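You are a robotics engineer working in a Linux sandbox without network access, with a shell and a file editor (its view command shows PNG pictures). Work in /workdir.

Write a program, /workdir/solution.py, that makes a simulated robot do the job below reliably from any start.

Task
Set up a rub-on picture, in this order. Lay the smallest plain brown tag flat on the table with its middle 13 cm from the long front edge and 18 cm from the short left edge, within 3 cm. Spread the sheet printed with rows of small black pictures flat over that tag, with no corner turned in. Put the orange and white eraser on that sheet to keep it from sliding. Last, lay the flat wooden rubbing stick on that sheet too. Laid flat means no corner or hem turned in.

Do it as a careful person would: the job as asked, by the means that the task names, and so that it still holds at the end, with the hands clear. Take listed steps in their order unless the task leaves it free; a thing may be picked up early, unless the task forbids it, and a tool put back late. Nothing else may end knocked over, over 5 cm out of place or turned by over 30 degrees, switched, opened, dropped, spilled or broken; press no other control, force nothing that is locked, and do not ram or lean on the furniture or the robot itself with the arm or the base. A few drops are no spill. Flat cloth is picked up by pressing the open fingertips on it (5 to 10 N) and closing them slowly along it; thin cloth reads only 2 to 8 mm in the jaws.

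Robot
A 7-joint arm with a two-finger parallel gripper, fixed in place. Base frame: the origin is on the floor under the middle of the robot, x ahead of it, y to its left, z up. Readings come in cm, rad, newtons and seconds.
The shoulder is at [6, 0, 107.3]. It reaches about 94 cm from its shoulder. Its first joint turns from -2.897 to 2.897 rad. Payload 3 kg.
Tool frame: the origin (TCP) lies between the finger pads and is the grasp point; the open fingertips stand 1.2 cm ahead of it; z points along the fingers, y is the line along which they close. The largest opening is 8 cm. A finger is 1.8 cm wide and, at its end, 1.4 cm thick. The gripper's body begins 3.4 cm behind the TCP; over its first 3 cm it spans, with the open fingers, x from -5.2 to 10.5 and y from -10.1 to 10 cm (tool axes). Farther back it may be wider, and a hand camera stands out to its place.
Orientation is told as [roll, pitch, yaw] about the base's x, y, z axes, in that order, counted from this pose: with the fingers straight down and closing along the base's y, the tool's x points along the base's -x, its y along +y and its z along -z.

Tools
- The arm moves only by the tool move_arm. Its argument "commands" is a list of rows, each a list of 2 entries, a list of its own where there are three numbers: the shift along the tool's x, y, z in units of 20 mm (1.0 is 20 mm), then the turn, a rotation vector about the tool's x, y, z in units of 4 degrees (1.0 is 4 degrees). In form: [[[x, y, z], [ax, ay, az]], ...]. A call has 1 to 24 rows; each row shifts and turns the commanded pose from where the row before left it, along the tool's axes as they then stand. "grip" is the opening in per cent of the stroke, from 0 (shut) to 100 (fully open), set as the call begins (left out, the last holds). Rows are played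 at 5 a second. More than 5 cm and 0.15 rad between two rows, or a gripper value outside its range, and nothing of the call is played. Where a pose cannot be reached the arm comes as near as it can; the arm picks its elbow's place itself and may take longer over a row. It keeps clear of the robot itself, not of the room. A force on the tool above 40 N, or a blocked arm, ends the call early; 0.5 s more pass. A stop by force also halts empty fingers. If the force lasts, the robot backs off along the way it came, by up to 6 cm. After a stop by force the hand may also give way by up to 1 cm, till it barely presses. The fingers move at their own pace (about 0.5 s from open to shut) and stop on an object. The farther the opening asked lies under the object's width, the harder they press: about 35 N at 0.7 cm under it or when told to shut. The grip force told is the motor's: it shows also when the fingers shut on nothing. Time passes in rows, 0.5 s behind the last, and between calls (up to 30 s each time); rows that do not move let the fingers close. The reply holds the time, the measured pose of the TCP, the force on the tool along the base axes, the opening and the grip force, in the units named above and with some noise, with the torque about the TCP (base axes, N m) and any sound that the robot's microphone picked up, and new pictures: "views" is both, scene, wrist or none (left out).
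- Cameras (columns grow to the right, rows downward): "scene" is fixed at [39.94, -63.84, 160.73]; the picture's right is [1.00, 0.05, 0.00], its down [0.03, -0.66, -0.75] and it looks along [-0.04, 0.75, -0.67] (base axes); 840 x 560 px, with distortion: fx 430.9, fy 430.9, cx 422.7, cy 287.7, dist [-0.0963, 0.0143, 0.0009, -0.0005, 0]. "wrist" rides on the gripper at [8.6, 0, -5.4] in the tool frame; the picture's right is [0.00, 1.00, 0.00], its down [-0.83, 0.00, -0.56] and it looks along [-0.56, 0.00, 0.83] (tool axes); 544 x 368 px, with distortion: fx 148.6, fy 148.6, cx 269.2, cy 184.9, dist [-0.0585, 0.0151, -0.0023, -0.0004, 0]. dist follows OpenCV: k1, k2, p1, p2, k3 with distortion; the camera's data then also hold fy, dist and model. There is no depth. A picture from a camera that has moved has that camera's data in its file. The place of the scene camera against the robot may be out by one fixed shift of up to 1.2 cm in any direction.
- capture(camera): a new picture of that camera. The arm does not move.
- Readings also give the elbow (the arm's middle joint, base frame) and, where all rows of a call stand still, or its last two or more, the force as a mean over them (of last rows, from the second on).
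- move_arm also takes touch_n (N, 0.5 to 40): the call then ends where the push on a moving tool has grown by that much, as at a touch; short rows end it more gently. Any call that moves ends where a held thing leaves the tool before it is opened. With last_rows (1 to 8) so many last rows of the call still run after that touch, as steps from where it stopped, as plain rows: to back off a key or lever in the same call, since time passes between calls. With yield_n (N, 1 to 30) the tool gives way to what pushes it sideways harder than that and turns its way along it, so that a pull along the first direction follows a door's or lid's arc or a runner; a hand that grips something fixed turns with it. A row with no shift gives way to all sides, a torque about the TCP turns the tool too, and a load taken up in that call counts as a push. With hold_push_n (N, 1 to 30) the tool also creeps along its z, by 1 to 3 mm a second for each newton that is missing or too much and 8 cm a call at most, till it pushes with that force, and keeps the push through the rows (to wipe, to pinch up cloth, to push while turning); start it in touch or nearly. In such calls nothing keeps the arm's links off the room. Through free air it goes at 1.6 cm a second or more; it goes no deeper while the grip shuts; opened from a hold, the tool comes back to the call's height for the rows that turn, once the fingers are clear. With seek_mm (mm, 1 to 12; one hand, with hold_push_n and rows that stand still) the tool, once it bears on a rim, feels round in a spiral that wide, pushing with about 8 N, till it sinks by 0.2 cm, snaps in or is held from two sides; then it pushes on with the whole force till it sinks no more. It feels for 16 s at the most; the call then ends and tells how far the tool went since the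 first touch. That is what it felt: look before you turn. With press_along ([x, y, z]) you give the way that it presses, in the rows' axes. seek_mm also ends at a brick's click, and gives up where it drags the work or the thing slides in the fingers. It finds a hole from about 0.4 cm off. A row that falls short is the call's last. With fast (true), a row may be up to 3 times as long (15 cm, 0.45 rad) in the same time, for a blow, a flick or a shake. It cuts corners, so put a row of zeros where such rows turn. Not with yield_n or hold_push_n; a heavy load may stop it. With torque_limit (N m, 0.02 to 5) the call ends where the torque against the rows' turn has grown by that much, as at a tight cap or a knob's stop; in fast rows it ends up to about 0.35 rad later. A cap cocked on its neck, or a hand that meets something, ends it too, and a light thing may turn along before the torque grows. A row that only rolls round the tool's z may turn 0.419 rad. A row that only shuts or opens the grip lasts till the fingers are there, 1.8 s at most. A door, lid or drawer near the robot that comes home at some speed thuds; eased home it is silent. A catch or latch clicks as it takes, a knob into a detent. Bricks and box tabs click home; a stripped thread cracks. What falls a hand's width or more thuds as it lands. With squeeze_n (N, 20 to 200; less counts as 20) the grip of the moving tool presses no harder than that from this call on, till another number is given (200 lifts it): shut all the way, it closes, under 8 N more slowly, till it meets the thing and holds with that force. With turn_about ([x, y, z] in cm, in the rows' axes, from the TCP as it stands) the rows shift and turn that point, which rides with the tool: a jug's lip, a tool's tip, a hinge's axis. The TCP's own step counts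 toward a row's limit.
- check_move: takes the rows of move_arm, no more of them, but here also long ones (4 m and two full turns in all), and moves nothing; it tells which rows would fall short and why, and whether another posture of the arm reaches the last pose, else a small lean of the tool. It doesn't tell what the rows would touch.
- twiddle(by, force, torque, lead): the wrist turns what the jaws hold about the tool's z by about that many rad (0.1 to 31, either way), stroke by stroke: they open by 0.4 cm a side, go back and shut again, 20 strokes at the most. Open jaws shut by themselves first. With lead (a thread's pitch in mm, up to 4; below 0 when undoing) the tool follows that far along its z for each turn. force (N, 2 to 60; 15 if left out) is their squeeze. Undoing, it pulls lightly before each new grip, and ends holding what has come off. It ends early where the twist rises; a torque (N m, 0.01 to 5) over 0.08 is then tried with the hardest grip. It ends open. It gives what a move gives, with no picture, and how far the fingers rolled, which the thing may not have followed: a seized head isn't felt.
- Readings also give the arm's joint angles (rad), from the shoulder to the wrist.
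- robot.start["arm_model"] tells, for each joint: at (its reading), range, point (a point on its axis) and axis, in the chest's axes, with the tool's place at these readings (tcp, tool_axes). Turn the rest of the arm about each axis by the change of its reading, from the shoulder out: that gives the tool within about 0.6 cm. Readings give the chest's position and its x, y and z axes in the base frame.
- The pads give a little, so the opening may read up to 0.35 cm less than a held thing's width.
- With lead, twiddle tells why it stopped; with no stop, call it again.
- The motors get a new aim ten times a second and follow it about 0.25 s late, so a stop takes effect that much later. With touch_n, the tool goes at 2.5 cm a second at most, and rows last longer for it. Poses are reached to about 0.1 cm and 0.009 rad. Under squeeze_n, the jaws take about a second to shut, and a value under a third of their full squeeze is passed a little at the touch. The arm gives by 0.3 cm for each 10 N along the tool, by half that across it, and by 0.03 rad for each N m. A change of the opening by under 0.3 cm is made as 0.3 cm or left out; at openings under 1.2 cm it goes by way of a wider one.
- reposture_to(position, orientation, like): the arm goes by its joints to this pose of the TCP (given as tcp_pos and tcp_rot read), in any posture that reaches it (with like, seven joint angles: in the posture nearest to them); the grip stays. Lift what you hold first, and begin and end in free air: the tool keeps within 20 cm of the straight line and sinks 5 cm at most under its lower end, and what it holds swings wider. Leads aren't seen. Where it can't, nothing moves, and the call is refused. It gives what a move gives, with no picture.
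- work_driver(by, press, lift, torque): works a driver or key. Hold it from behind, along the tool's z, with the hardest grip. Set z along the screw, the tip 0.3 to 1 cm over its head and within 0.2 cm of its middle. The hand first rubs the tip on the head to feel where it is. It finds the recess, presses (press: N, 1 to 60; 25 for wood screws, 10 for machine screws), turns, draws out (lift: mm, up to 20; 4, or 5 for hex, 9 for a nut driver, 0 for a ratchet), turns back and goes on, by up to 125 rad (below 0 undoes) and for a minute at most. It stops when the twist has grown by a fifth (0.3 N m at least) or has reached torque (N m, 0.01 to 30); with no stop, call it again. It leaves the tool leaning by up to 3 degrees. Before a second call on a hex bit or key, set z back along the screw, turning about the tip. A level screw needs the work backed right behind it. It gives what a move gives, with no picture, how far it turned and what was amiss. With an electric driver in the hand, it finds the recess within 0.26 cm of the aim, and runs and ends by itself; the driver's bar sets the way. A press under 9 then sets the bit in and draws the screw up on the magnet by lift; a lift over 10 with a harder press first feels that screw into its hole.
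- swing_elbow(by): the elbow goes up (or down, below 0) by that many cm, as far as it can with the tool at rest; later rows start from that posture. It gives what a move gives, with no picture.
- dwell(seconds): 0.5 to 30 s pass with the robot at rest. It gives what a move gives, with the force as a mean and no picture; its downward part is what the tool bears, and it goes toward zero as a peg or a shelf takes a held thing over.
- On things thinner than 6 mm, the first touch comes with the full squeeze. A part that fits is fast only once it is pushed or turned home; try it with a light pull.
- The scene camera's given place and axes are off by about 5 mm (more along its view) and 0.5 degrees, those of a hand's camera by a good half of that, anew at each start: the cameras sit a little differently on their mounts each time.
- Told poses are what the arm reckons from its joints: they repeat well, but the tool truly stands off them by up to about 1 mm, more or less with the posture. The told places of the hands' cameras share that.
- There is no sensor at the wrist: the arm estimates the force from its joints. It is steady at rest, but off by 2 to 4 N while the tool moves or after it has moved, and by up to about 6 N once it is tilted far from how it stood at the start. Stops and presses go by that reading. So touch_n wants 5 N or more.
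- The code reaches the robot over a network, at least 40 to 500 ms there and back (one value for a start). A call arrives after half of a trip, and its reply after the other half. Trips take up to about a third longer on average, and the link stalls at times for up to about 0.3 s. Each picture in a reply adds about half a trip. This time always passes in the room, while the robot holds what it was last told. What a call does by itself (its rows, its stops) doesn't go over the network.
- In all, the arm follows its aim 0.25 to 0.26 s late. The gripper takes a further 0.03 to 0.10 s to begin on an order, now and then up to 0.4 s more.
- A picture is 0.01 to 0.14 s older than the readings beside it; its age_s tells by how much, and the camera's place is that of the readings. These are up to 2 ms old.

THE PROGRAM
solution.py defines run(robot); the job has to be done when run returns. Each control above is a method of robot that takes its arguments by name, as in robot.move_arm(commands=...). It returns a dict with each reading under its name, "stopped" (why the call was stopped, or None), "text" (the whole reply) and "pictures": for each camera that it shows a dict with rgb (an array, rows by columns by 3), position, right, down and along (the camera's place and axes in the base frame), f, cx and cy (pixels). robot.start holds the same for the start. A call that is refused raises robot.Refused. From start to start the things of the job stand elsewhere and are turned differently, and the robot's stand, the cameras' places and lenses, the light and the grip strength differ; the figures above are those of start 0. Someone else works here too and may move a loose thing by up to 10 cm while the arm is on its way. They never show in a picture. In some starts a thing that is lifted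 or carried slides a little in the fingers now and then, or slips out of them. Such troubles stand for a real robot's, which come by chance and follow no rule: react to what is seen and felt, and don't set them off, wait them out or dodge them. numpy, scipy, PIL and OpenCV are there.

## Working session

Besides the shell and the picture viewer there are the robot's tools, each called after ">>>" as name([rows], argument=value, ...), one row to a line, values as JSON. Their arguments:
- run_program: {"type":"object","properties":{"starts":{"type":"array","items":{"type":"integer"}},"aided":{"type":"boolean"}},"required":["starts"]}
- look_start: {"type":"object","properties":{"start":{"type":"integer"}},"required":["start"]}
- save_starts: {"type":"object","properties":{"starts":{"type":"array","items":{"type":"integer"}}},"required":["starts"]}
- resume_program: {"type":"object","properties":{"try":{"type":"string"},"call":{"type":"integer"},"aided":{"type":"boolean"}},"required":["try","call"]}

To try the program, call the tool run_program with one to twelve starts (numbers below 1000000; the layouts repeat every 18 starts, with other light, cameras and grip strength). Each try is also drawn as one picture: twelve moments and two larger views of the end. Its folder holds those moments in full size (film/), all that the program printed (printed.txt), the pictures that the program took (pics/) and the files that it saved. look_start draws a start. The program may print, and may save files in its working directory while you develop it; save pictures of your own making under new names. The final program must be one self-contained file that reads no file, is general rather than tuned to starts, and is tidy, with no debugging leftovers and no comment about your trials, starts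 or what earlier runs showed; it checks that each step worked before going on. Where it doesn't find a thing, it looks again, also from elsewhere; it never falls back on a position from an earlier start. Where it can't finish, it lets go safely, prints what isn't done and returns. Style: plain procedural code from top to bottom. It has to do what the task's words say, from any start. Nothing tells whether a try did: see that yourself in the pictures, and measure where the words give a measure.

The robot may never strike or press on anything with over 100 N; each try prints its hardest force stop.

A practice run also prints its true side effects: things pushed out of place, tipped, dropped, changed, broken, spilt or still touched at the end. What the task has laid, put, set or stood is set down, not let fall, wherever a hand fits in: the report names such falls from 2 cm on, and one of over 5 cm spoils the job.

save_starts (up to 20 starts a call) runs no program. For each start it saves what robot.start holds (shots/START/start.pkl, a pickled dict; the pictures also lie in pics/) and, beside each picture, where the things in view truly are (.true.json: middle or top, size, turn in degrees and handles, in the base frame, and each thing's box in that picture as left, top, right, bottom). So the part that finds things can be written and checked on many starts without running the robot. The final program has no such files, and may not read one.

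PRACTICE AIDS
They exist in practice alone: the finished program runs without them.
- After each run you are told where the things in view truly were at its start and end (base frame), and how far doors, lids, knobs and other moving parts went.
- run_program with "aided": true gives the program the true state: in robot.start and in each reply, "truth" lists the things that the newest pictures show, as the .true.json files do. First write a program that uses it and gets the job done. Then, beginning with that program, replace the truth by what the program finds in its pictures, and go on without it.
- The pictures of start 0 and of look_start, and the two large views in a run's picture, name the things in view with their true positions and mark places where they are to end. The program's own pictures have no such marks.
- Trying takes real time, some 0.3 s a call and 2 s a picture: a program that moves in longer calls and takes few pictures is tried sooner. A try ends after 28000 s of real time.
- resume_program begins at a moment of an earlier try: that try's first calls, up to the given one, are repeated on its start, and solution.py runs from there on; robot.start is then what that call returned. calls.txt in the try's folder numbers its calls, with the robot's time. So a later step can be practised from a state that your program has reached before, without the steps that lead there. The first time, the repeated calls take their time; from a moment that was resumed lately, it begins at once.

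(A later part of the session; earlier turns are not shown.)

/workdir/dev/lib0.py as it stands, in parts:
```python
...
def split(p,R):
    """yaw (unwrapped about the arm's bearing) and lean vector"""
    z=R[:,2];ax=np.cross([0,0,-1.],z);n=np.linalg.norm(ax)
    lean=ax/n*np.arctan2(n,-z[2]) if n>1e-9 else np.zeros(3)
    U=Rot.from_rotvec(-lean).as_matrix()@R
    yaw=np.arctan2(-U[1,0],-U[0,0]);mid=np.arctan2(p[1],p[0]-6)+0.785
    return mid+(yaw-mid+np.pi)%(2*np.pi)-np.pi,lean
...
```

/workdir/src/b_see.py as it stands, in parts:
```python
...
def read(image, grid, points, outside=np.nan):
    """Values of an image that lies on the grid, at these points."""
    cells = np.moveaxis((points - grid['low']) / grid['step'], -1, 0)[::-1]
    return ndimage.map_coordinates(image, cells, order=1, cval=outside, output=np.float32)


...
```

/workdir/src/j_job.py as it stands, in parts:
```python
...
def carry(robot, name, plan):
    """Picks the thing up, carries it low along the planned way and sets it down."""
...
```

```bash
cd /workdir; tail -32 runs/018_start9/log.txt | cut -c1-170; for s in 1 15 2; do echo == $s; grep -E "PLAN|MISHAP|STAGE|staging|CORNERS|SHEET" runs/018_start$s/log.txt | cut -c1-120 | uniq; done
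```

```text
  #75 note<rest t146.8 p[21.95, 35.7, 2.21] yaw270 tilt0 F[1.0, -1.2, 0.2] w7.62/0 q1 1.18 q7 -2.82  
  #76 note<move t148.8 p[21.93, 35.71, 23.04] yaw270 tilt0 F[0.8, 1.0, -1.9] w7.62/0 q1 1.18 q7 -2.81  
  #77 note<fly t150.9 p[24.1, 27.47, 22.99] yaw284 tilt30 F[0.6, -0.3, 0.1] w7.62/0 q1 1.47 q7 -2.90  
  #78 note<rest t152.3 p[24.12, 27.48, 22.99] yaw284 tilt30 F[0.7, -0.1, 0.2] w7.99/0 q1 1.47 q7 -2.90  
    see eraser (43.8 43.4 -74) b0.0 s0.82 truth (44.2 43.5 -82)
    see tag (22.1 35.8 90) b0.0 s0.95 truth (22.0 35.9 90)
STAGED tag
STATE 78
  #79 note<fly t153.5 p[24.12, 27.38, 22.99] yaw284 tilt30 F[1.1, -0.2, -1.2] w7.99/0 q1 1.47 q7 -2.90  
  #80 note<rest t154.3 p[24.12, 27.38, 22.98] yaw284 tilt30 F[1.0, 0.0, -1.2] w7.99/0 q1 1.47 q7 -2.90  
    see eraser (43.9 43.4 -78) b0.0 s0.82 truth (44.2 43.5 -82)
    see tag (22.1 35.8 90) b0.0 s0.94 truth (22.0 35.9 90)
PLAN tag carry c10.2 off[-0.3  0. ] yaw270 tilt0 skew0 from (22.1 35.8 90) to (18.0 13.0 0)
  #81 note<fly t159.4 p[22.08, 35.49, 23.01] yaw270 tilt0 F[2.0, 0.2, 0.0] w7.99/0 q1 1.10 q7 -2.80  
  #82 note<move t161.1 p[22.15, 35.47, 9.25] yaw270 tilt0 F[1.8, -0.2, 1.4] w7.99/0 q1 1.08 q7 -2.78  
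  #83 note<rest t161.9 p[22.19, 35.47, 9.21] yaw270 tilt0 F[1.7, -0.1, 0.7] w7.99/0 q1 1.08 q7 -2.78  
    see tag (22.1 35.7 90) b0.0 s1.08 truth (22.0 35.9 90)
  #84 note<move t163.2 p[22.03, 35.53, 4.03] yaw270 tilt0 F[0.4, 1.1, -1.0] w7.99/0 q1 1.07 q7 -2.78  
  #85 note<rest t164.1 p[22.04, 35.51, 4.02] yaw270 tilt0 F[0.8, 0.9, -0.8] w7.99/0 q1 1.07 q7 -2.78  
    see tag (22.1 35.6 90) b0.0 s1.01 truth (22.0 35.9 90)
  #86 note<move t165.7 p[22.13, 35.31, 2.28] yaw269 tilt0 F[1.2, -1.2, 0.0] w7.99/0 q1 1.07 q7 -2.76  
  #87 note<move t167.8 p[22.1, 35.38, 1.39] yaw269 tilt0 F[0.3, 0.5, 0.9] w7.99/0 q1 1.07 q7 -2.75 stopped in row 7: the force on the tool changed by as much as was asked
  #88 note<move t168.6 p[22.1, 35.34, 1.45] yaw269 tilt0 F[1.6, 0.3, 1.0] w7.99/0 q1 1.06 q7 -2.76  
  #89 note<rest t171.3 p[22.12, 35.31, 1.45] yaw269 tilt0 F[0.9, -0.1, 0.3] w5.91/18 q1 1.06 q7 -2.76  
  #90 note<move t172.5 p[22.12, 35.3, 2.83] yaw269 tilt0 F[2.1, -1.0, 0.6] w5.91/18 q1 1.06 q7 -2.76  
  #91 note<move t178.0 p[17.97, 20.8, 2.91] yaw181 tilt0 F[2.7, -0.5, 0.0] w5.91/18 q1 1.29 q7 -1.07  
  #92 note<move t179.4 p[17.66, 13.0, 2.83] yaw180 tilt0 F[1.1, 1.2, 0.0] w5.41/0 q1 1.33 q7 -0.96  
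MISHAP the tag slipped out
  #93 note<move t179.8 p[17.66, 12.99, 2.82] yaw180 tilt0 F[1.1, 0.9, -0.5] w5.02/0 q1 1.33 q7 -0.96 stopped in row 1: the held thing left the tool; the commanded pose is
  #94 note<move t180.7 p[17.66, 13.01, 3.26] yaw180 tilt0 F[0.7, 0.8, -1.0] w5.02/0 q1 1.33 q7 -0.96  
  #95 note<rest t182.1 p[17.66, 13.01, 3.26] yaw180 tilt0 F[0.6, 0.7, -1.2] w7.62/0 q1 1.33 q7 -0.96  
  #96 note<move t184.2 p[17.67, 13.04, 22.94] yaw180 tilt0 F[1.1, 0.0, -0.3] w7.62/0 q1 1.30 q7 -0.98  
== 1
STAGE tag
staging to [22.         36.          1.57079633]
PLAN tag drag c0.0 off[ 0. -2.] yaw174 tilt0 skew0 from (15.2 45.2 90) to (14.3 22.2 90)
PLAN tag carry c0.2 off[-0.3  0. ] yaw267 tilt0 skew0 from (14.3 26.1 87) to (18.0 13.0 0)
STAGED tag
PLAN tag carry c10.2 off[-0.3  0. ] yaw269 tilt0 skew0 from (22.0 35.8 89) to (18.0 13.0 0)
CORNERS [0. 0. 0. 0.]
SHEET overlap -14.19 aside 3.84 square False covered False
CORNERS [0. 0. 0. 0.]
SHEET overlap -1.38 aside 0.25 square True covered False
CORNERS [0. 0. 0. 0.]
SHEET overlap 1.75 aside 0.12 square True covered True
CORNERS [0. 0. 0. 0.]
SHEET overlap 6.06 aside 0.22 square True covered True
CORNERS [0.04 0.   0.   0.  ]
SHEET overlap 12.39 aside 0.01 square True covered True
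PLAN eraser carry c1.1 off[ 0. -0.] yaw154 tilt0 skew0 from (45.0 39.0 -26) to (15.7 13.2 -90)
STAGE stick
staging to [26.65559093 13.34985318  1.62078906]
STAGED stick
PLAN stick carry c4.6 off[ 0. -0.] yaw92 tilt0 skew0 from (26.7 13.3 92) to (21.7 13.3 90)
== 15
STAGE tag
staging to [26. 30.  1.]
PLAN tag drag c0.0 off[ 1.1 -2. ] yaw186 tilt12 skew0 from (15.8 48.3 90) to (13.9 22.3 90)
PLAN tag carry c0.2 off[-0.3  0. ] yaw256 tilt0 skew0 from (14.1 25.4 76) to (18.0 13.0 0)
MISHAP a move was stopped: stopped in row 18: the held thing left the tool; the commanded pose is now the measured one
PLAN tag carry c0.2 off[-0.3  0. ] yaw180 tilt0 skew0 from (15.0 23.3 0) to (18.0 13.0 0)
STAGED tag
PLAN tag carry c10.2 off[-0.3  0. ] yaw238 tilt0 skew0 from (26.0 30.0 58) to (18.0 13.0 0)
CORNERS [0.08 0.   0.   0.08]
SHEET overlap -14.12 aside 3.94 square False covered False
CORNERS [0. 0. 0. 0.]
SHEET overlap -1.56 aside 0.20 square True covered False
CORNERS [0. 0. 0. 0.]
SHEET overlap 1.63 aside -0.34 square True covered True
CORNERS [0.04 0.   0.   0.04]
SHEET overlap 5.98 aside 0.43 square True covered True
CORNERS [0.08 0.   0.   0.  ]
SHEET overlap 12.47 aside -0.12 square True covered True
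PLAN eraser carry c0.6 off[ 1. -0.] yaw121 tilt0 skew0 from (57.1 32.8 -59) to (15.7 12.9 -90)
STAGE stick
staging to [28.05192674 12.90377043  1.62101161]
staging: a move was stopped: stopped in row 1: the held thing left the tool; the commanded pose is now the measured one
STAGED stick
PLAN stick carry c4.6 off[ 0. -0.] yaw93 tilt0 skew0 from (27.9 12.9 93) to (21.6 13.1 90)
MISHAP the fingers missed the stick
MISHAP the stick is not to be seen
== 2
STAGE tag
staging to [28.  35.   0.3]
PLAN tag carry c0.2 off[-0.3  0. ] yaw90 tilt0 skew0 from (9.4 26.0 90) to (18.0 13.0 45)
MISHAP a move was stopped: stopped in row 12: the held thing left the tool; the commanded pose is now the measured one
PLAN tag carry c0.2 off[-0.3  0. ] yaw234 tilt0 skew0 from (9.7 22.1 54) to (18.0 13.0 0)
MISHAP a move was stopped: stopped in row 15: the held thing left the tool; the commanded pose is now the measured one
PLAN tag carry c0.2 off[-0.3  0. ] yaw180 tilt0 skew0 from (14.3 17.2 -0) to (18.0 13.0 0)
staging: a move was stopped: stopped in row 7: the held thing left the tool; the commanded pose is now the measured one
STAGED tag
PLAN tag carry c10.2 off[-0.3  0. ] yaw198 tilt0 skew0 from (28.0 35.0 18) to (18.0 13.0 0)
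MISHAP a move was stopped: stopped in row 14: the held thing left the tool; the commanded pose is now the measured one
PLAN tag carry c0.2 off[-0.3  0. ] yaw180 tilt0 skew0 from (24.1 21.1 -0) to (18.0 13.0 0)
MISHAP a move was stopped: stopped in row 6: the held thing left the tool; the commanded pose is now the measured one
PLAN tag carry c0.2 off[-0.3  0. ] yaw180 tilt0 skew0 from (18.6 15.2 -0) to (18.0 13.0 0)
CORNERS [0.04 0.   0.   0.2 ]
SHEET overlap -14.33 aside 4.01 square False covered False
CORNERS [0.08 0.   0.   0.12]
SHEET overlap -1.47 aside 0.08 square True covered False
CORNERS [0.   0.   0.   0.08]
SHEET overlap 1.59 aside -0.12 square True covered True
CORNERS [0.12 0.   0.   0.12]
SHEET overlap 5.87 aside 0.20 square True covered True
CORNERS [0.04 0.   0.   0.  ]
SHEET overlap 12.34 aside 0.12 square True covered True
PLAN eraser carry c0.0 off[0. 0.] yaw52 tilt0 skew0 from (45.4 35.1 52) to (15.4 13.1 90)
MISHAP a move was stopped: stopped in row 13: the held thing left the tool; the commanded pose is now the measured one
PLAN eraser carry c0.0 off[0. 0.] yaw90 tilt0 skew0 from (40.1 29.1 90) to (15.4 13.1 90)
STAGE stick
staging to [26.85094472 13.03901085  1.6209468 ]
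STAGED stick
PLAN stick carry c4.6 off[ 0. -0.] yaw92 tilt0 skew0 from (26.9 13.1 92) to (21.0 13.1 90)
MISHAP the fingers missed the stick
PLAN stick carry c4.6 off[ 0. -0.] yaw94 tilt0 skew0 from (26.8 13.2 94) to (21.6 13.1 91)
```

```bash
cd /workdir && awk '/STAGED stick/{p=1} p{print; n++} n>46{exit}' runs/018_start15/log.txt | cut -c1-130 | grep -v "note<fly"; echo;  awk '/STAGED stick/{p=1} p{print; n++}' runs/018_start2/log.txt | cut -c1-130 | grep -E "force|rest|MISH|PLAN" | head -40
```

```text
STAGED stick
STATE 199
  #201 note<rest t450.1 p[28.0, 10.36, 22.99] yaw287 tilt30 F[0.8, -0.1, 1.0] w8.00/0 q1 0.77 q7 -2.69  
    see sheet (18.3 13.1 90) b0.0 s0.94 truth (18.4 12.8 90)
    see tag (22.7 15.1 -26) b0.0 s0.20 truth (18.2 13.0 0)
    see eraser (15.7 12.7 -93) b0.0 s0.80 truth (15.7 12.9 -91)
    see stick (27.9 12.9 93) b0.0 s0.80 truth (28.0 12.8 -87)
PLAN stick carry c4.6 off[ 0. -0.] yaw93 tilt0 skew0 from (27.9 12.9 93) to (21.6 13.1 90)
  #203 note<move t458.7 p[27.92, 12.9, 9.22] yaw93 tilt1 F[0.2, 0.7, 1.7] w2.02/0 q1 0.36 q7 0.33  
  #204 note<rest t459.9 p[27.93, 12.88, 9.23] yaw93 tilt1 F[0.3, 0.7, 1.6] w2.02/0 q1 0.36 q7 0.33  
    see stick (27.9 12.9 93) b0.0 s0.96 truth (28.0 12.8 -87)
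  #205 note<move t461.4 p[27.97, 12.83, 3.95] yaw94 tilt0 F[1.6, -0.5, 3.8] w2.02/0 q1 0.35 q7 0.33  
  #206 note<rest t462.5 p[27.94, 12.83, 3.95] yaw94 tilt0 F[1.7, -0.1, 3.4] w2.02/0 q1 0.35 q7 0.33  
    see stick (27.9 13.1 94) b0.0 s0.98 truth (28.0 12.8 -87)
  #207 note<move t464.4 p[27.89, 13.09, 2.17] yaw94 tilt0 F[-0.9, 0.2, 2.0] w2.02/0 q1 0.35 q7 0.33  
  #208 note<move t466.4 p[27.88, 13.17, 1.46] yaw94 tilt0 F[1.1, 1.8, 1.0] w2.02/0 q1 0.35 q7 0.33 stopped in row 6: the force on 
  #209 note<move t467.5 p[27.91, 13.13, 1.46] yaw94 tilt0 F[0.5, 1.1, 4.3] w2.02/0 q1 0.35 q7 0.32  
  #210 note<rest t470.2 p[27.92, 13.07, 1.46] yaw94 tilt0 F[0.2, 1.1, 5.4] w0.14/19 q1 0.35 q7 0.32  
MISHAP the fingers missed the stick
  #211 note<move t471.3 p[27.91, 13.07, 1.75] yaw94 tilt0 F[0.3, -0.3, 0.4] w0.14/20 q1 0.35 q7 0.32  
  #212 note<rest t473.0 p[27.91, 13.08, 1.75] yaw94 tilt0 F[0.3, -0.3, 0.4] w2.64/0 q1 0.35 q7 0.32  
  #213 note<move t475.5 p[27.97, 13.07, 23.06] yaw94 tilt0 F[2.1, 1.8, -0.1] w2.64/0 q1 0.34 q7 0.31  
STATE 213
  #215 note<rest t482.2 p[28.08, 10.39, 23.0] yaw287 tilt30 F[0.5, 0.2, 1.3] w8.00/0 q1 0.77 q7 -2.69  
    see sheet (19.2 13.1 90) b0.0 s0.96 truth (19.4 12.9 90)
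    see tag (26.1 15.7 -63) b0.0 s0.37 truth (18.2 13.0 0)
    see eraser (16.1 12.8 -94) b0.0 s0.83 truth (16.1 12.9 -91)
    see stick (20.3 23.8 180) b0.0 s0.28 truth (27.9 12.7 -86)
  #217 note<rest t486.2 p[40.95, 13.75, 23.01] yaw269 tilt30 F[0.4, 0.3, 0.8] w8.00/0 q1 0.40 q7 -2.75  
    see stick (20.3 23.8 -0) b0.0 s0.29 truth (27.9 12.7 -86)
    see stick (20.5 23.8 180) b0.0 s0.29 truth (27.9 12.7 -86)
  #219 note<rest t489.9 p[16.94, 3.24, 22.98] yaw305 tilt30 F[2.3, 0.5, 1.3] w8.00/0 q1 1.08 q7 -2.71  
    see stick (20.5 23.8 180) b0.0 s0.29 truth (27.9 12.7 -86)
    see stick (20.9 23.8 -0) b0.0 s0.33 truth (27.9 12.7 -86)
  #221 note<rest t493.9 p[61.48, 15.91, 22.98] yaw243 tilt30 F[0.6, 0.5, -0.6] w8.00/0 q1 0.18 q7 -2.63  
  #223 note<rest t497.7 p[56.34, 39.49, 23.04] yaw254 tilt30 F[1.0, -0.2, 0.3] w8.00/0 q1 -0.48 q7 -2.96  
  #225 note<rest t501.9 p[35.69, 39.26, 23.05] yaw271 tilt30 F[1.8, 0.8, 0.7] w8.00/0 q1 -0.31 q7 -2.94  
  #227 note<rest t506.0 p[19.6, 49.26, 22.98] yaw282 tilt30 F[0.5, -0.9, 0.9] w8.00/0 q1 0.27 q7 -3.01  

  #265 note<rest t581.3 p[28.97, 7.16, 23.0] yaw292 tilt30 F[0.3, -0.5, 0.0] w8.00/0 q1 1.64 q7 -2.70  
PLAN stick carry c4.6 off[ 0. -0.] yaw92 tilt0 skew0 from (26.9 13.1 92) to (21.0 13.1 90)
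  #268 note<rest t592.0 p[26.89, 13.1, 9.15] yaw92 tilt0 F[0.1, 0.0, -1.2] w2.01/0 q1 1.16 q7 0.43  
  #270 note<rest t594.5 p[26.82, 13.06, 4.02] yaw92 tilt0 F[0.0, 0.4, -1.2] w2.01/0 q1 1.15 q7 0.44  
  #272 note<move t598.5 p[26.78, 13.36, 1.25] yaw93 tilt0 F[0.5, 1.4, 0.4] w2.01/0 q1 1.14 q7 0.43 stopped in row 7: the force on 
  #274 note<rest t601.6 p[26.8, 13.35, 1.39] yaw93 tilt0 F[0.0, 0.4, 0.3] w0.00/23 q1 1.14 q7 0.44 stopped in row 3: the held thin
MISHAP the fingers missed the stick
  #276 note<rest t604.2 p[26.81, 13.35, 1.76] yaw93 tilt0 F[0.2, 0.8, -0.4] w2.60/0 q1 1.14 q7 0.44  
  #279 note<rest t613.3 p[29.05, 7.09, 23.01] yaw292 tilt30 F[0.5, 0.5, -0.6] w8.00/0 q1 1.64 q7 -2.70  
PLAN stick carry c4.6 off[ 0. -0.] yaw94 tilt0 skew0 from (26.8 13.2 94) to (21.6 13.1 91)
  #282 note<rest t623.4 p[26.82, 13.14, 9.18] yaw93 tilt0 F[-0.6, 0.2, -0.3] w2.01/0 q1 1.18 q7 0.41  
  #284 note<rest t626.0 p[26.8, 13.11, 3.99] yaw93 tilt0 F[0.2, 0.6, 0.3] w2.01/0 q1 1.18 q7 0.42  
  #286 note<move t630.3 p[26.69, 13.38, 1.26] yaw93 tilt0 F[0.0, 0.0, 0.9] w2.01/0 q1 1.17 q7 0.42 stopped in row 8: the force on 
  #288 note<rest t634.1 p[26.7, 13.35, 1.25] yaw93 tilt0 F[-0.6, -0.3, 2.4] w0.91/19 q1 1.17 q7 0.42  
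  #291 note<move t639.8 p[21.54, 13.17, 1.55] yaw91 tilt0 F[0.1, -0.6, 0.5] w0.91/19 q1 1.21 q7 0.56 stopped in row 9: the force o
  #293 note<rest t642.2 p[21.6, 13.1, 1.66] yaw91 tilt0 F[0.1, -0.6, -0.5] w2.60/0 q1 1.21 q7 0.57  
  #296 note<rest t651.5 p[25.58, 5.31, 22.99] yaw297 tilt30 F[0.6, 0.3, -0.2] w7.98/0 q1 1.66 q7 -2.76  
```

```bash
cd /workdir && cat > dev/grips.py <<'EOF'
import re,glob,sys
for f in sorted(glob.glob('/workdir/runs/%s_*/log.txt'%sys.argv[1])):
    L=open(f).read().splitlines(); name=None; prev=[]
    for l in L:
        m=re.match(r'PLAN (\w+) carry.*from (\(.*?\))',l)
        if m: name,fr=m.groups(); prev=[]
        m=re.match(r'  #(\d+) note<(\w+) t\S+ p\[\S+ \S+ (\S+)\] yaw\S+ tilt(\d+) F\[\S+ \S+ (\S+)\] w(\S+)/(\d+)(.*)',l)
        if m and name:
            prev.append((float(m[3]),float(m[5]),float(m[6]),'force on' in m[8]))
            if m[2]=='rest' and len(prev)>3 and prev[-3][3]:
                if name==sys.argv[2]: print(f.split('/')[-2],m[1],fr,'touch %.2f F%.1f | lift %+.2f F%.1f | shut %+.2f F%.1f w%.2f'%(prev[-3][0],prev[-3][1],prev[-2][0]-prev[-3][0],prev[-2][1],prev[-1][0]-prev[-3][0],prev[-1][1],prev[-1][2]))
                name=None
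EOF
python dev/grips.py '01[4-8]' stick
```

```text
016_start12 134 (62.7 20.0 180) touch 4.40 F2.3 | lift +0.00 F1.5 | shut +0.02 F0.9 w0.90
016_start14 150 (62.7 20.2 0) touch 4.24 F0.9 | lift +0.02 F1.5 | shut +0.01 F0.5 w0.90
016_start15 150 (62.8 20.0 -0) touch 4.39 F1.9 | lift +0.00 F0.7 | shut +0.00 F0.7 w0.90
016_start17 135 (62.7 20.0 0) touch 4.34 F2.3 | lift +0.00 F1.5 | shut +0.01 F1.1 w0.89
016_start17 156 (62.7 18.7 -1) touch 4.33 F2.2 | lift +0.00 F1.8 | shut +0.01 F-0.1 w0.89
016_start17 179 (48.1 5.4 71) touch 1.35 F0.9 | lift +0.01 F0.4 | shut +0.01 F0.4 w0.89
016_start17 194 (31.4 13.9 89) touch 1.35 F2.7 | lift +0.00 F1.9 | shut +0.00 F1.7 w0.89
016_start19 135 (62.8 20.0 -180) touch 4.33 F2.6 | lift +0.03 F1.4 | shut +0.03 F1.3 w0.91
016_start21 133 (62.7 20.0 0) touch 4.32 F1.3 | lift +0.00 F0.7 | shut +0.00 F-0.4 w0.90
016_start5 160 (62.5 20.0 180) touch 3.32 F4.2 | lift +0.02 F2.8 | shut +0.02 F3.0 w0.90
016_start7 155 (62.7 20.0 -180) touch 4.26 F0.9 | lift +0.00 F0.1 | shut +0.03 F-0.3 w0.88
017_start1 210 (62.7 20.0 -0) touch 4.08 F1.4 | lift +0.01 F1.2 | shut +0.02 F0.3 w0.91
017_start15 214 (62.7 20.0 -180) touch 4.30 F2.1 | lift +0.00 F1.7 | shut +0.01 F0.4 w0.91
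017_start15 230 (27.1 12.7 91) touch 1.45 F0.0 | lift +0.00 F0.3 | shut +0.05 F0.9 w0.00
017_start15 243 (27.1 12.7 91) touch 1.47 F1.9 | lift +0.00 F1.8 | shut +0.03 F0.6 w0.00
017_start15 256 (27.2 12.7 91) touch 1.45 F3.4 | lift +0.02 F1.0 | shut +0.04 F2.2 w0.00
017_start15 269 (27.2 12.9 92) touch 1.44 F2.4 | lift +0.05 F1.6 | shut +0.08 F0.8 w0.00
017_start15 282 (27.0 12.9 91) touch 1.39 F2.2 | lift +0.03 F2.0 | shut +0.10 F2.9 w0.00
017_start15 299 (26.7 12.9 91) touch 1.40 F3.8 | lift +0.01 F3.7 | shut +0.00 F3.3 w0.90
017_start15 322 (37.9 11.8 89) touch 1.32 F1.8 | lift +0.00 F0.1 | shut +0.00 F0.2 w0.89
017_start2 223 (62.8 19.9 179) touch 4.14 F0.7 | lift +0.00 F-0.2 | shut +0.02 F-0.8 w0.91
017_start9 236 (62.6 20.0 -0) touch 4.02 F1.7 | lift +0.01 F1.3 | shut +0.05 F1.1 w0.89
017_start9 251 (53.6 7.9 8) touch 1.05 F-0.4 | lift +0.02 F-1.0 | shut +0.02 F-0.9 w0.92
018_start1 195 (26.7 13.3 92) touch 1.28 F0.2 | lift -0.03 F2.4 | shut -0.03 F2.7 w0.91
018_start15 210 (27.9 12.9 93) touch 1.46 F1.0 | lift +0.00 F4.3 | shut +0.00 F5.4 w0.14
018_start2 274 (26.9 13.1 92) touch 1.25 F0.4 | lift +0.00 F0.3 | shut +0.14 F0.3 w0.00
018_start2 288 (26.8 13.2 94) touch 1.26 F0.9 | lift -0.01 F2.0 | shut -0.01 F2.4 w0.91
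```

```bash
cd /workdir && grep -h SURVEY runs/01[4-8]_*/log.txt | cut -c1-120 | awk '{print}' | head -40; awk '/PLAN stick/{p=1} p{print; n++} n>14{exit}' runs/016_start5/log.txt | cut -c1-130; grep "force on" runs/016_start5/log.txt | cut -c1-70
```

```text
SURVEY origin [-3.89 59.35 89.84] angle -45.00 mount [ 0.18 -0.03  0.11] [-0.03 -0.12 -0.05] tallest 16.0
SURVEY origin [-7.35 48.6  90.02] angle -45.00 mount [-0.13 -0.02  0.13] [0.18 0.21 0.06] tallest 15.5
SURVEY origin [-7.3  55.75 90.06] angle -45.25 mount [0.22 0.25 0.09] [ 0.24 -0.04 -0.01] tallest 15.5
SURVEY origin [-7.38 55.82 89.87] angle -45.25 mount [0.03 0.25 0.25] [0.24 0.17 0.11] tallest 15.5
SURVEY origin [-0.49 55.46 90.  ] angle -45.00 mount [-0.03  0.23  0.38] [ 0.32  0.05 -0.22] tallest 16.0
SURVEY origin [-0.34 55.83 90.46] angle -45.00 mount [0.18 0.11 0.22] [ 0.11 -0.03  0.02] tallest 15.5
SURVEY origin [-7.59 55.93 89.94] angle -45.25 mount [ 0.12 -0.22 -0.13] [-0.35  0.02 -0.22] tallest 14.5
SURVEY origin [-7.5  55.85 90.04] angle -45.25 mount [0.31 0.09 0.34] [ 0.06 -0.34 -0.12] tallest 15.5
SURVEY origin [-7.42 48.64 90.08] angle -45.00 mount [ 0.11 -0.32  0.04] [ 0.38 -0.23 -0.09] tallest 15.5
SURVEY origin [34.13 44.68 89.83] angle -90.00 mount [-0.28 -0.1   0.66] [0.34 0.11 0.19] tallest 15.5
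SURVEY origin [-7.46 48.43 90.06] angle -45.00 mount [ 0.13 -0.02 -0.21] [-0.18 -0.36  0.01] tallest 15.5
SURVEY origin [-3.69 59.52 89.85] angle -45.50 mount [ 0.04  0.06 -0.17] [-0.06  0.1   0.16] tallest 16.0
SURVEY origin [-7.53 62.77 89.9 ] angle -45.25 mount [0.08 0.43 0.34] [-0.27 -0.05  0.05] tallest 16.5
SURVEY origin [34.3  44.84 89.85] angle -90.25 mount [-0.27 -0.08  0.63] [0.36 0.11 0.22] tallest 15.5
SURVEY origin [-7.5  62.68 89.91] angle -45.00 mount [-0.15  0.13  0.38] [-0.21  0.02  0.07] tallest 16.5
SURVEY origin [-7.33 48.76 89.89] angle -45.25 mount [-0.08  0.03  0.97] [-0.15  0.11  0.12] tallest 15.5
SURVEY origin [-7.49 55.88 89.87] angle -45.25 mount [0.3  0.12 0.08] [-0.29  0.21  0.14] tallest 15.5
SURVEY origin [38.92 44.47 90.87] angle -90.00 mount [ 0.04  0.23 -0.85] [ 0.61 -0.35  0.06] tallest 14.5
SURVEY origin [-7.58 55.91 89.92] angle -45.25 mount [ 0.11 -0.24 -0.12] [-0.35  0.03 -0.21] tallest 15.0
SURVEY origin [-7.42 48.59 90.16] angle -45.00 mount [ 0.09 -0.3  -0.04] [ 0.39 -0.21 -0.09] tallest 15.5
SURVEY origin [34.31 44.82 89.93] angle -90.25 mount [-0.28 -0.07  0.56] [0.34 0.11 0.21] tallest 15.5
SURVEY origin [-7.63 55.52 90.08] angle -44.75 mount [-0.15  0.08  0.48] [-0.21 -0.24  0.04] tallest 15.5
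SURVEY origin [-7.45 48.41 90.17] angle -45.00 mount [ 0.12  0.01 -0.29] [-0.17 -0.36  0.01] tallest 15.5
SURVEY origin [-7.42 48.89 90.09] angle -45.25 mount [ 0.12 -0.33  0.04] [ 0.39 -0.24 -0.08] tallest 15.5
SURVEY origin [34.3  44.83 89.86] angle -90.25 mount [-0.26 -0.07  0.64] [0.35 0.1  0.22] tallest 15.5
SURVEY origin [-7.58 55.75 90.06] angle -45.00 mount [-0.15  0.06  0.5 ] [-0.25 -0.22  0.03] tallest 15.5
SURVEY origin [-7.45 48.41 90.02] angle -45.00 mount [ 0.14 -0.04 -0.18] [-0.19 -0.36  0.01] tallest 15.5
PLAN stick carry c0.0 off[0. 0.] yaw180 tilt0 skew0 from (62.5 20.0 180) to (21.3 12.9 90)
  #152 note<fly t331.8 p[62.44, 20.03, 22.99] yaw180 tilt0 F[-1.2, 0.8, 3.5] w8.01/0 q1 -0.25 q7 -1.90  
  #153 note<move t333.2 p[62.59, 20.0, 11.16] yaw180 tilt0 F[-0.1, 0.0, 2.4] w3.54/0 q1 -0.25 q7 -1.90  
  #154 note<rest t334.0 p[62.56, 19.99, 11.18] yaw180 tilt0 F[-0.3, -0.2, 2.3] w3.54/0 q1 -0.25 q7 -1.90  
    see stick (62.3 20.2 -180) b2.0 s1.10 truth (62.5 20.1 0)
  #155 note<move t335.1 p[62.48, 19.95, 6.05] yaw180 tilt0 F[-1.0, -1.0, 3.0] w3.54/0 q1 -0.25 q7 -1.92  
  #156 note<rest t335.9 p[62.48, 19.94, 6.02] yaw180 tilt0 F[-1.1, -0.5, 2.2] w3.54/0 q1 -0.25 q7 -1.92  
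    see stick (62.1 20.2 -0) b2.0 s1.06 truth (62.5 20.1 0)
  #157 note<move t337.5 p[62.15, 20.22, 4.23] yaw180 tilt0 F[-0.6, -0.7, 3.5] w3.54/0 q1 -0.33 q7 -1.89  
  #158 note<move t339.6 p[62.17, 20.3, 3.32] yaw180 tilt0 F[-1.2, -0.1, 4.2] w3.54/0 q1 -0.33 q7 -1.89 stopped in row 7: the force
  #159 note<move t340.3 p[62.12, 20.22, 3.34] yaw180 tilt0 F[-0.9, -0.2, 2.8] w3.54/0 q1 -0.33 q7 -1.89  
  #160 note<rest t343.3 p[62.14, 20.22, 3.34] yaw180 tilt0 F[-1.3, 0.4, 3.0] w0.90/24 q1 -0.33 q7 -1.89  
  #161 note<move t344.7 p[62.13, 20.16, 5.51] yaw180 tilt0 F[-2.1, 0.2, 1.7] w0.90/24 q1 -0.33 q7 -1.89  
  #162 note<move t350.1 p[54.45, 9.07, 2.77] yaw104 tilt0 F[-1.4, -0.8, 2.0] w0.90/20 q1 -0.36 q7 -0.50  
  #163 note<move t354.8 p[21.26, 13.06, 2.7] yaw90 tilt0 F[-0.7, 0.2, 1.4] w0.90/20 q1 -0.01 q7 0.53  
  #42 note<move t88.2 p[23.08, 48.17, 0.93] yaw161 tilt18 F[-1.6, -0.1
  #56 note<move t119.9 p[14.58, 28.43, 0.31] yaw268 tilt0 F[-1.5, 0.4,
  #62 note<move t133.1 p[15.96, 13.03, 0.43] yaw180 tilt0 F[-1.2, -0.6
  #74 note<move t157.0 p[44.66, 17.24, 0.42] yaw197 tilt0 F[-0.4, -1.3
  #85 note<move t182.2 p[27.18, 12.93, 0.43] yaw180 tilt0 F[-1.0, -0.4
  #97 note<move t207.4 p[34.48, 12.9, 0.43] yaw180 tilt0 F[-1.7, -0.6,
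  #108 note<move t232.8 p[24.04, 4.17, 0.43] yaw90 tilt0 F[-0.2, -0.4,
  #123 note<move t266.0 p[44.45, 35.26, 0.3] yaw81 tilt0 F[-1.5, 0.2, 
  #139 note<move t303.9 p[8.06, 23.25, 0.4] yaw90 tilt0 F[-1.1, 0.5, 3
  #144 note<move t313.5 p[15.29, 12.99, 0.99] yaw90 tilt0 F[-0.2, 0.7,
  #158 note<move t339.6 p[62.17, 20.3, 3.32] yaw180 tilt0 F[-1.2, -0.1
  #164 note<move t357.6 p[21.25, 12.99, 0.72] yaw90 tilt0 F[-0.9, 0.1,
```

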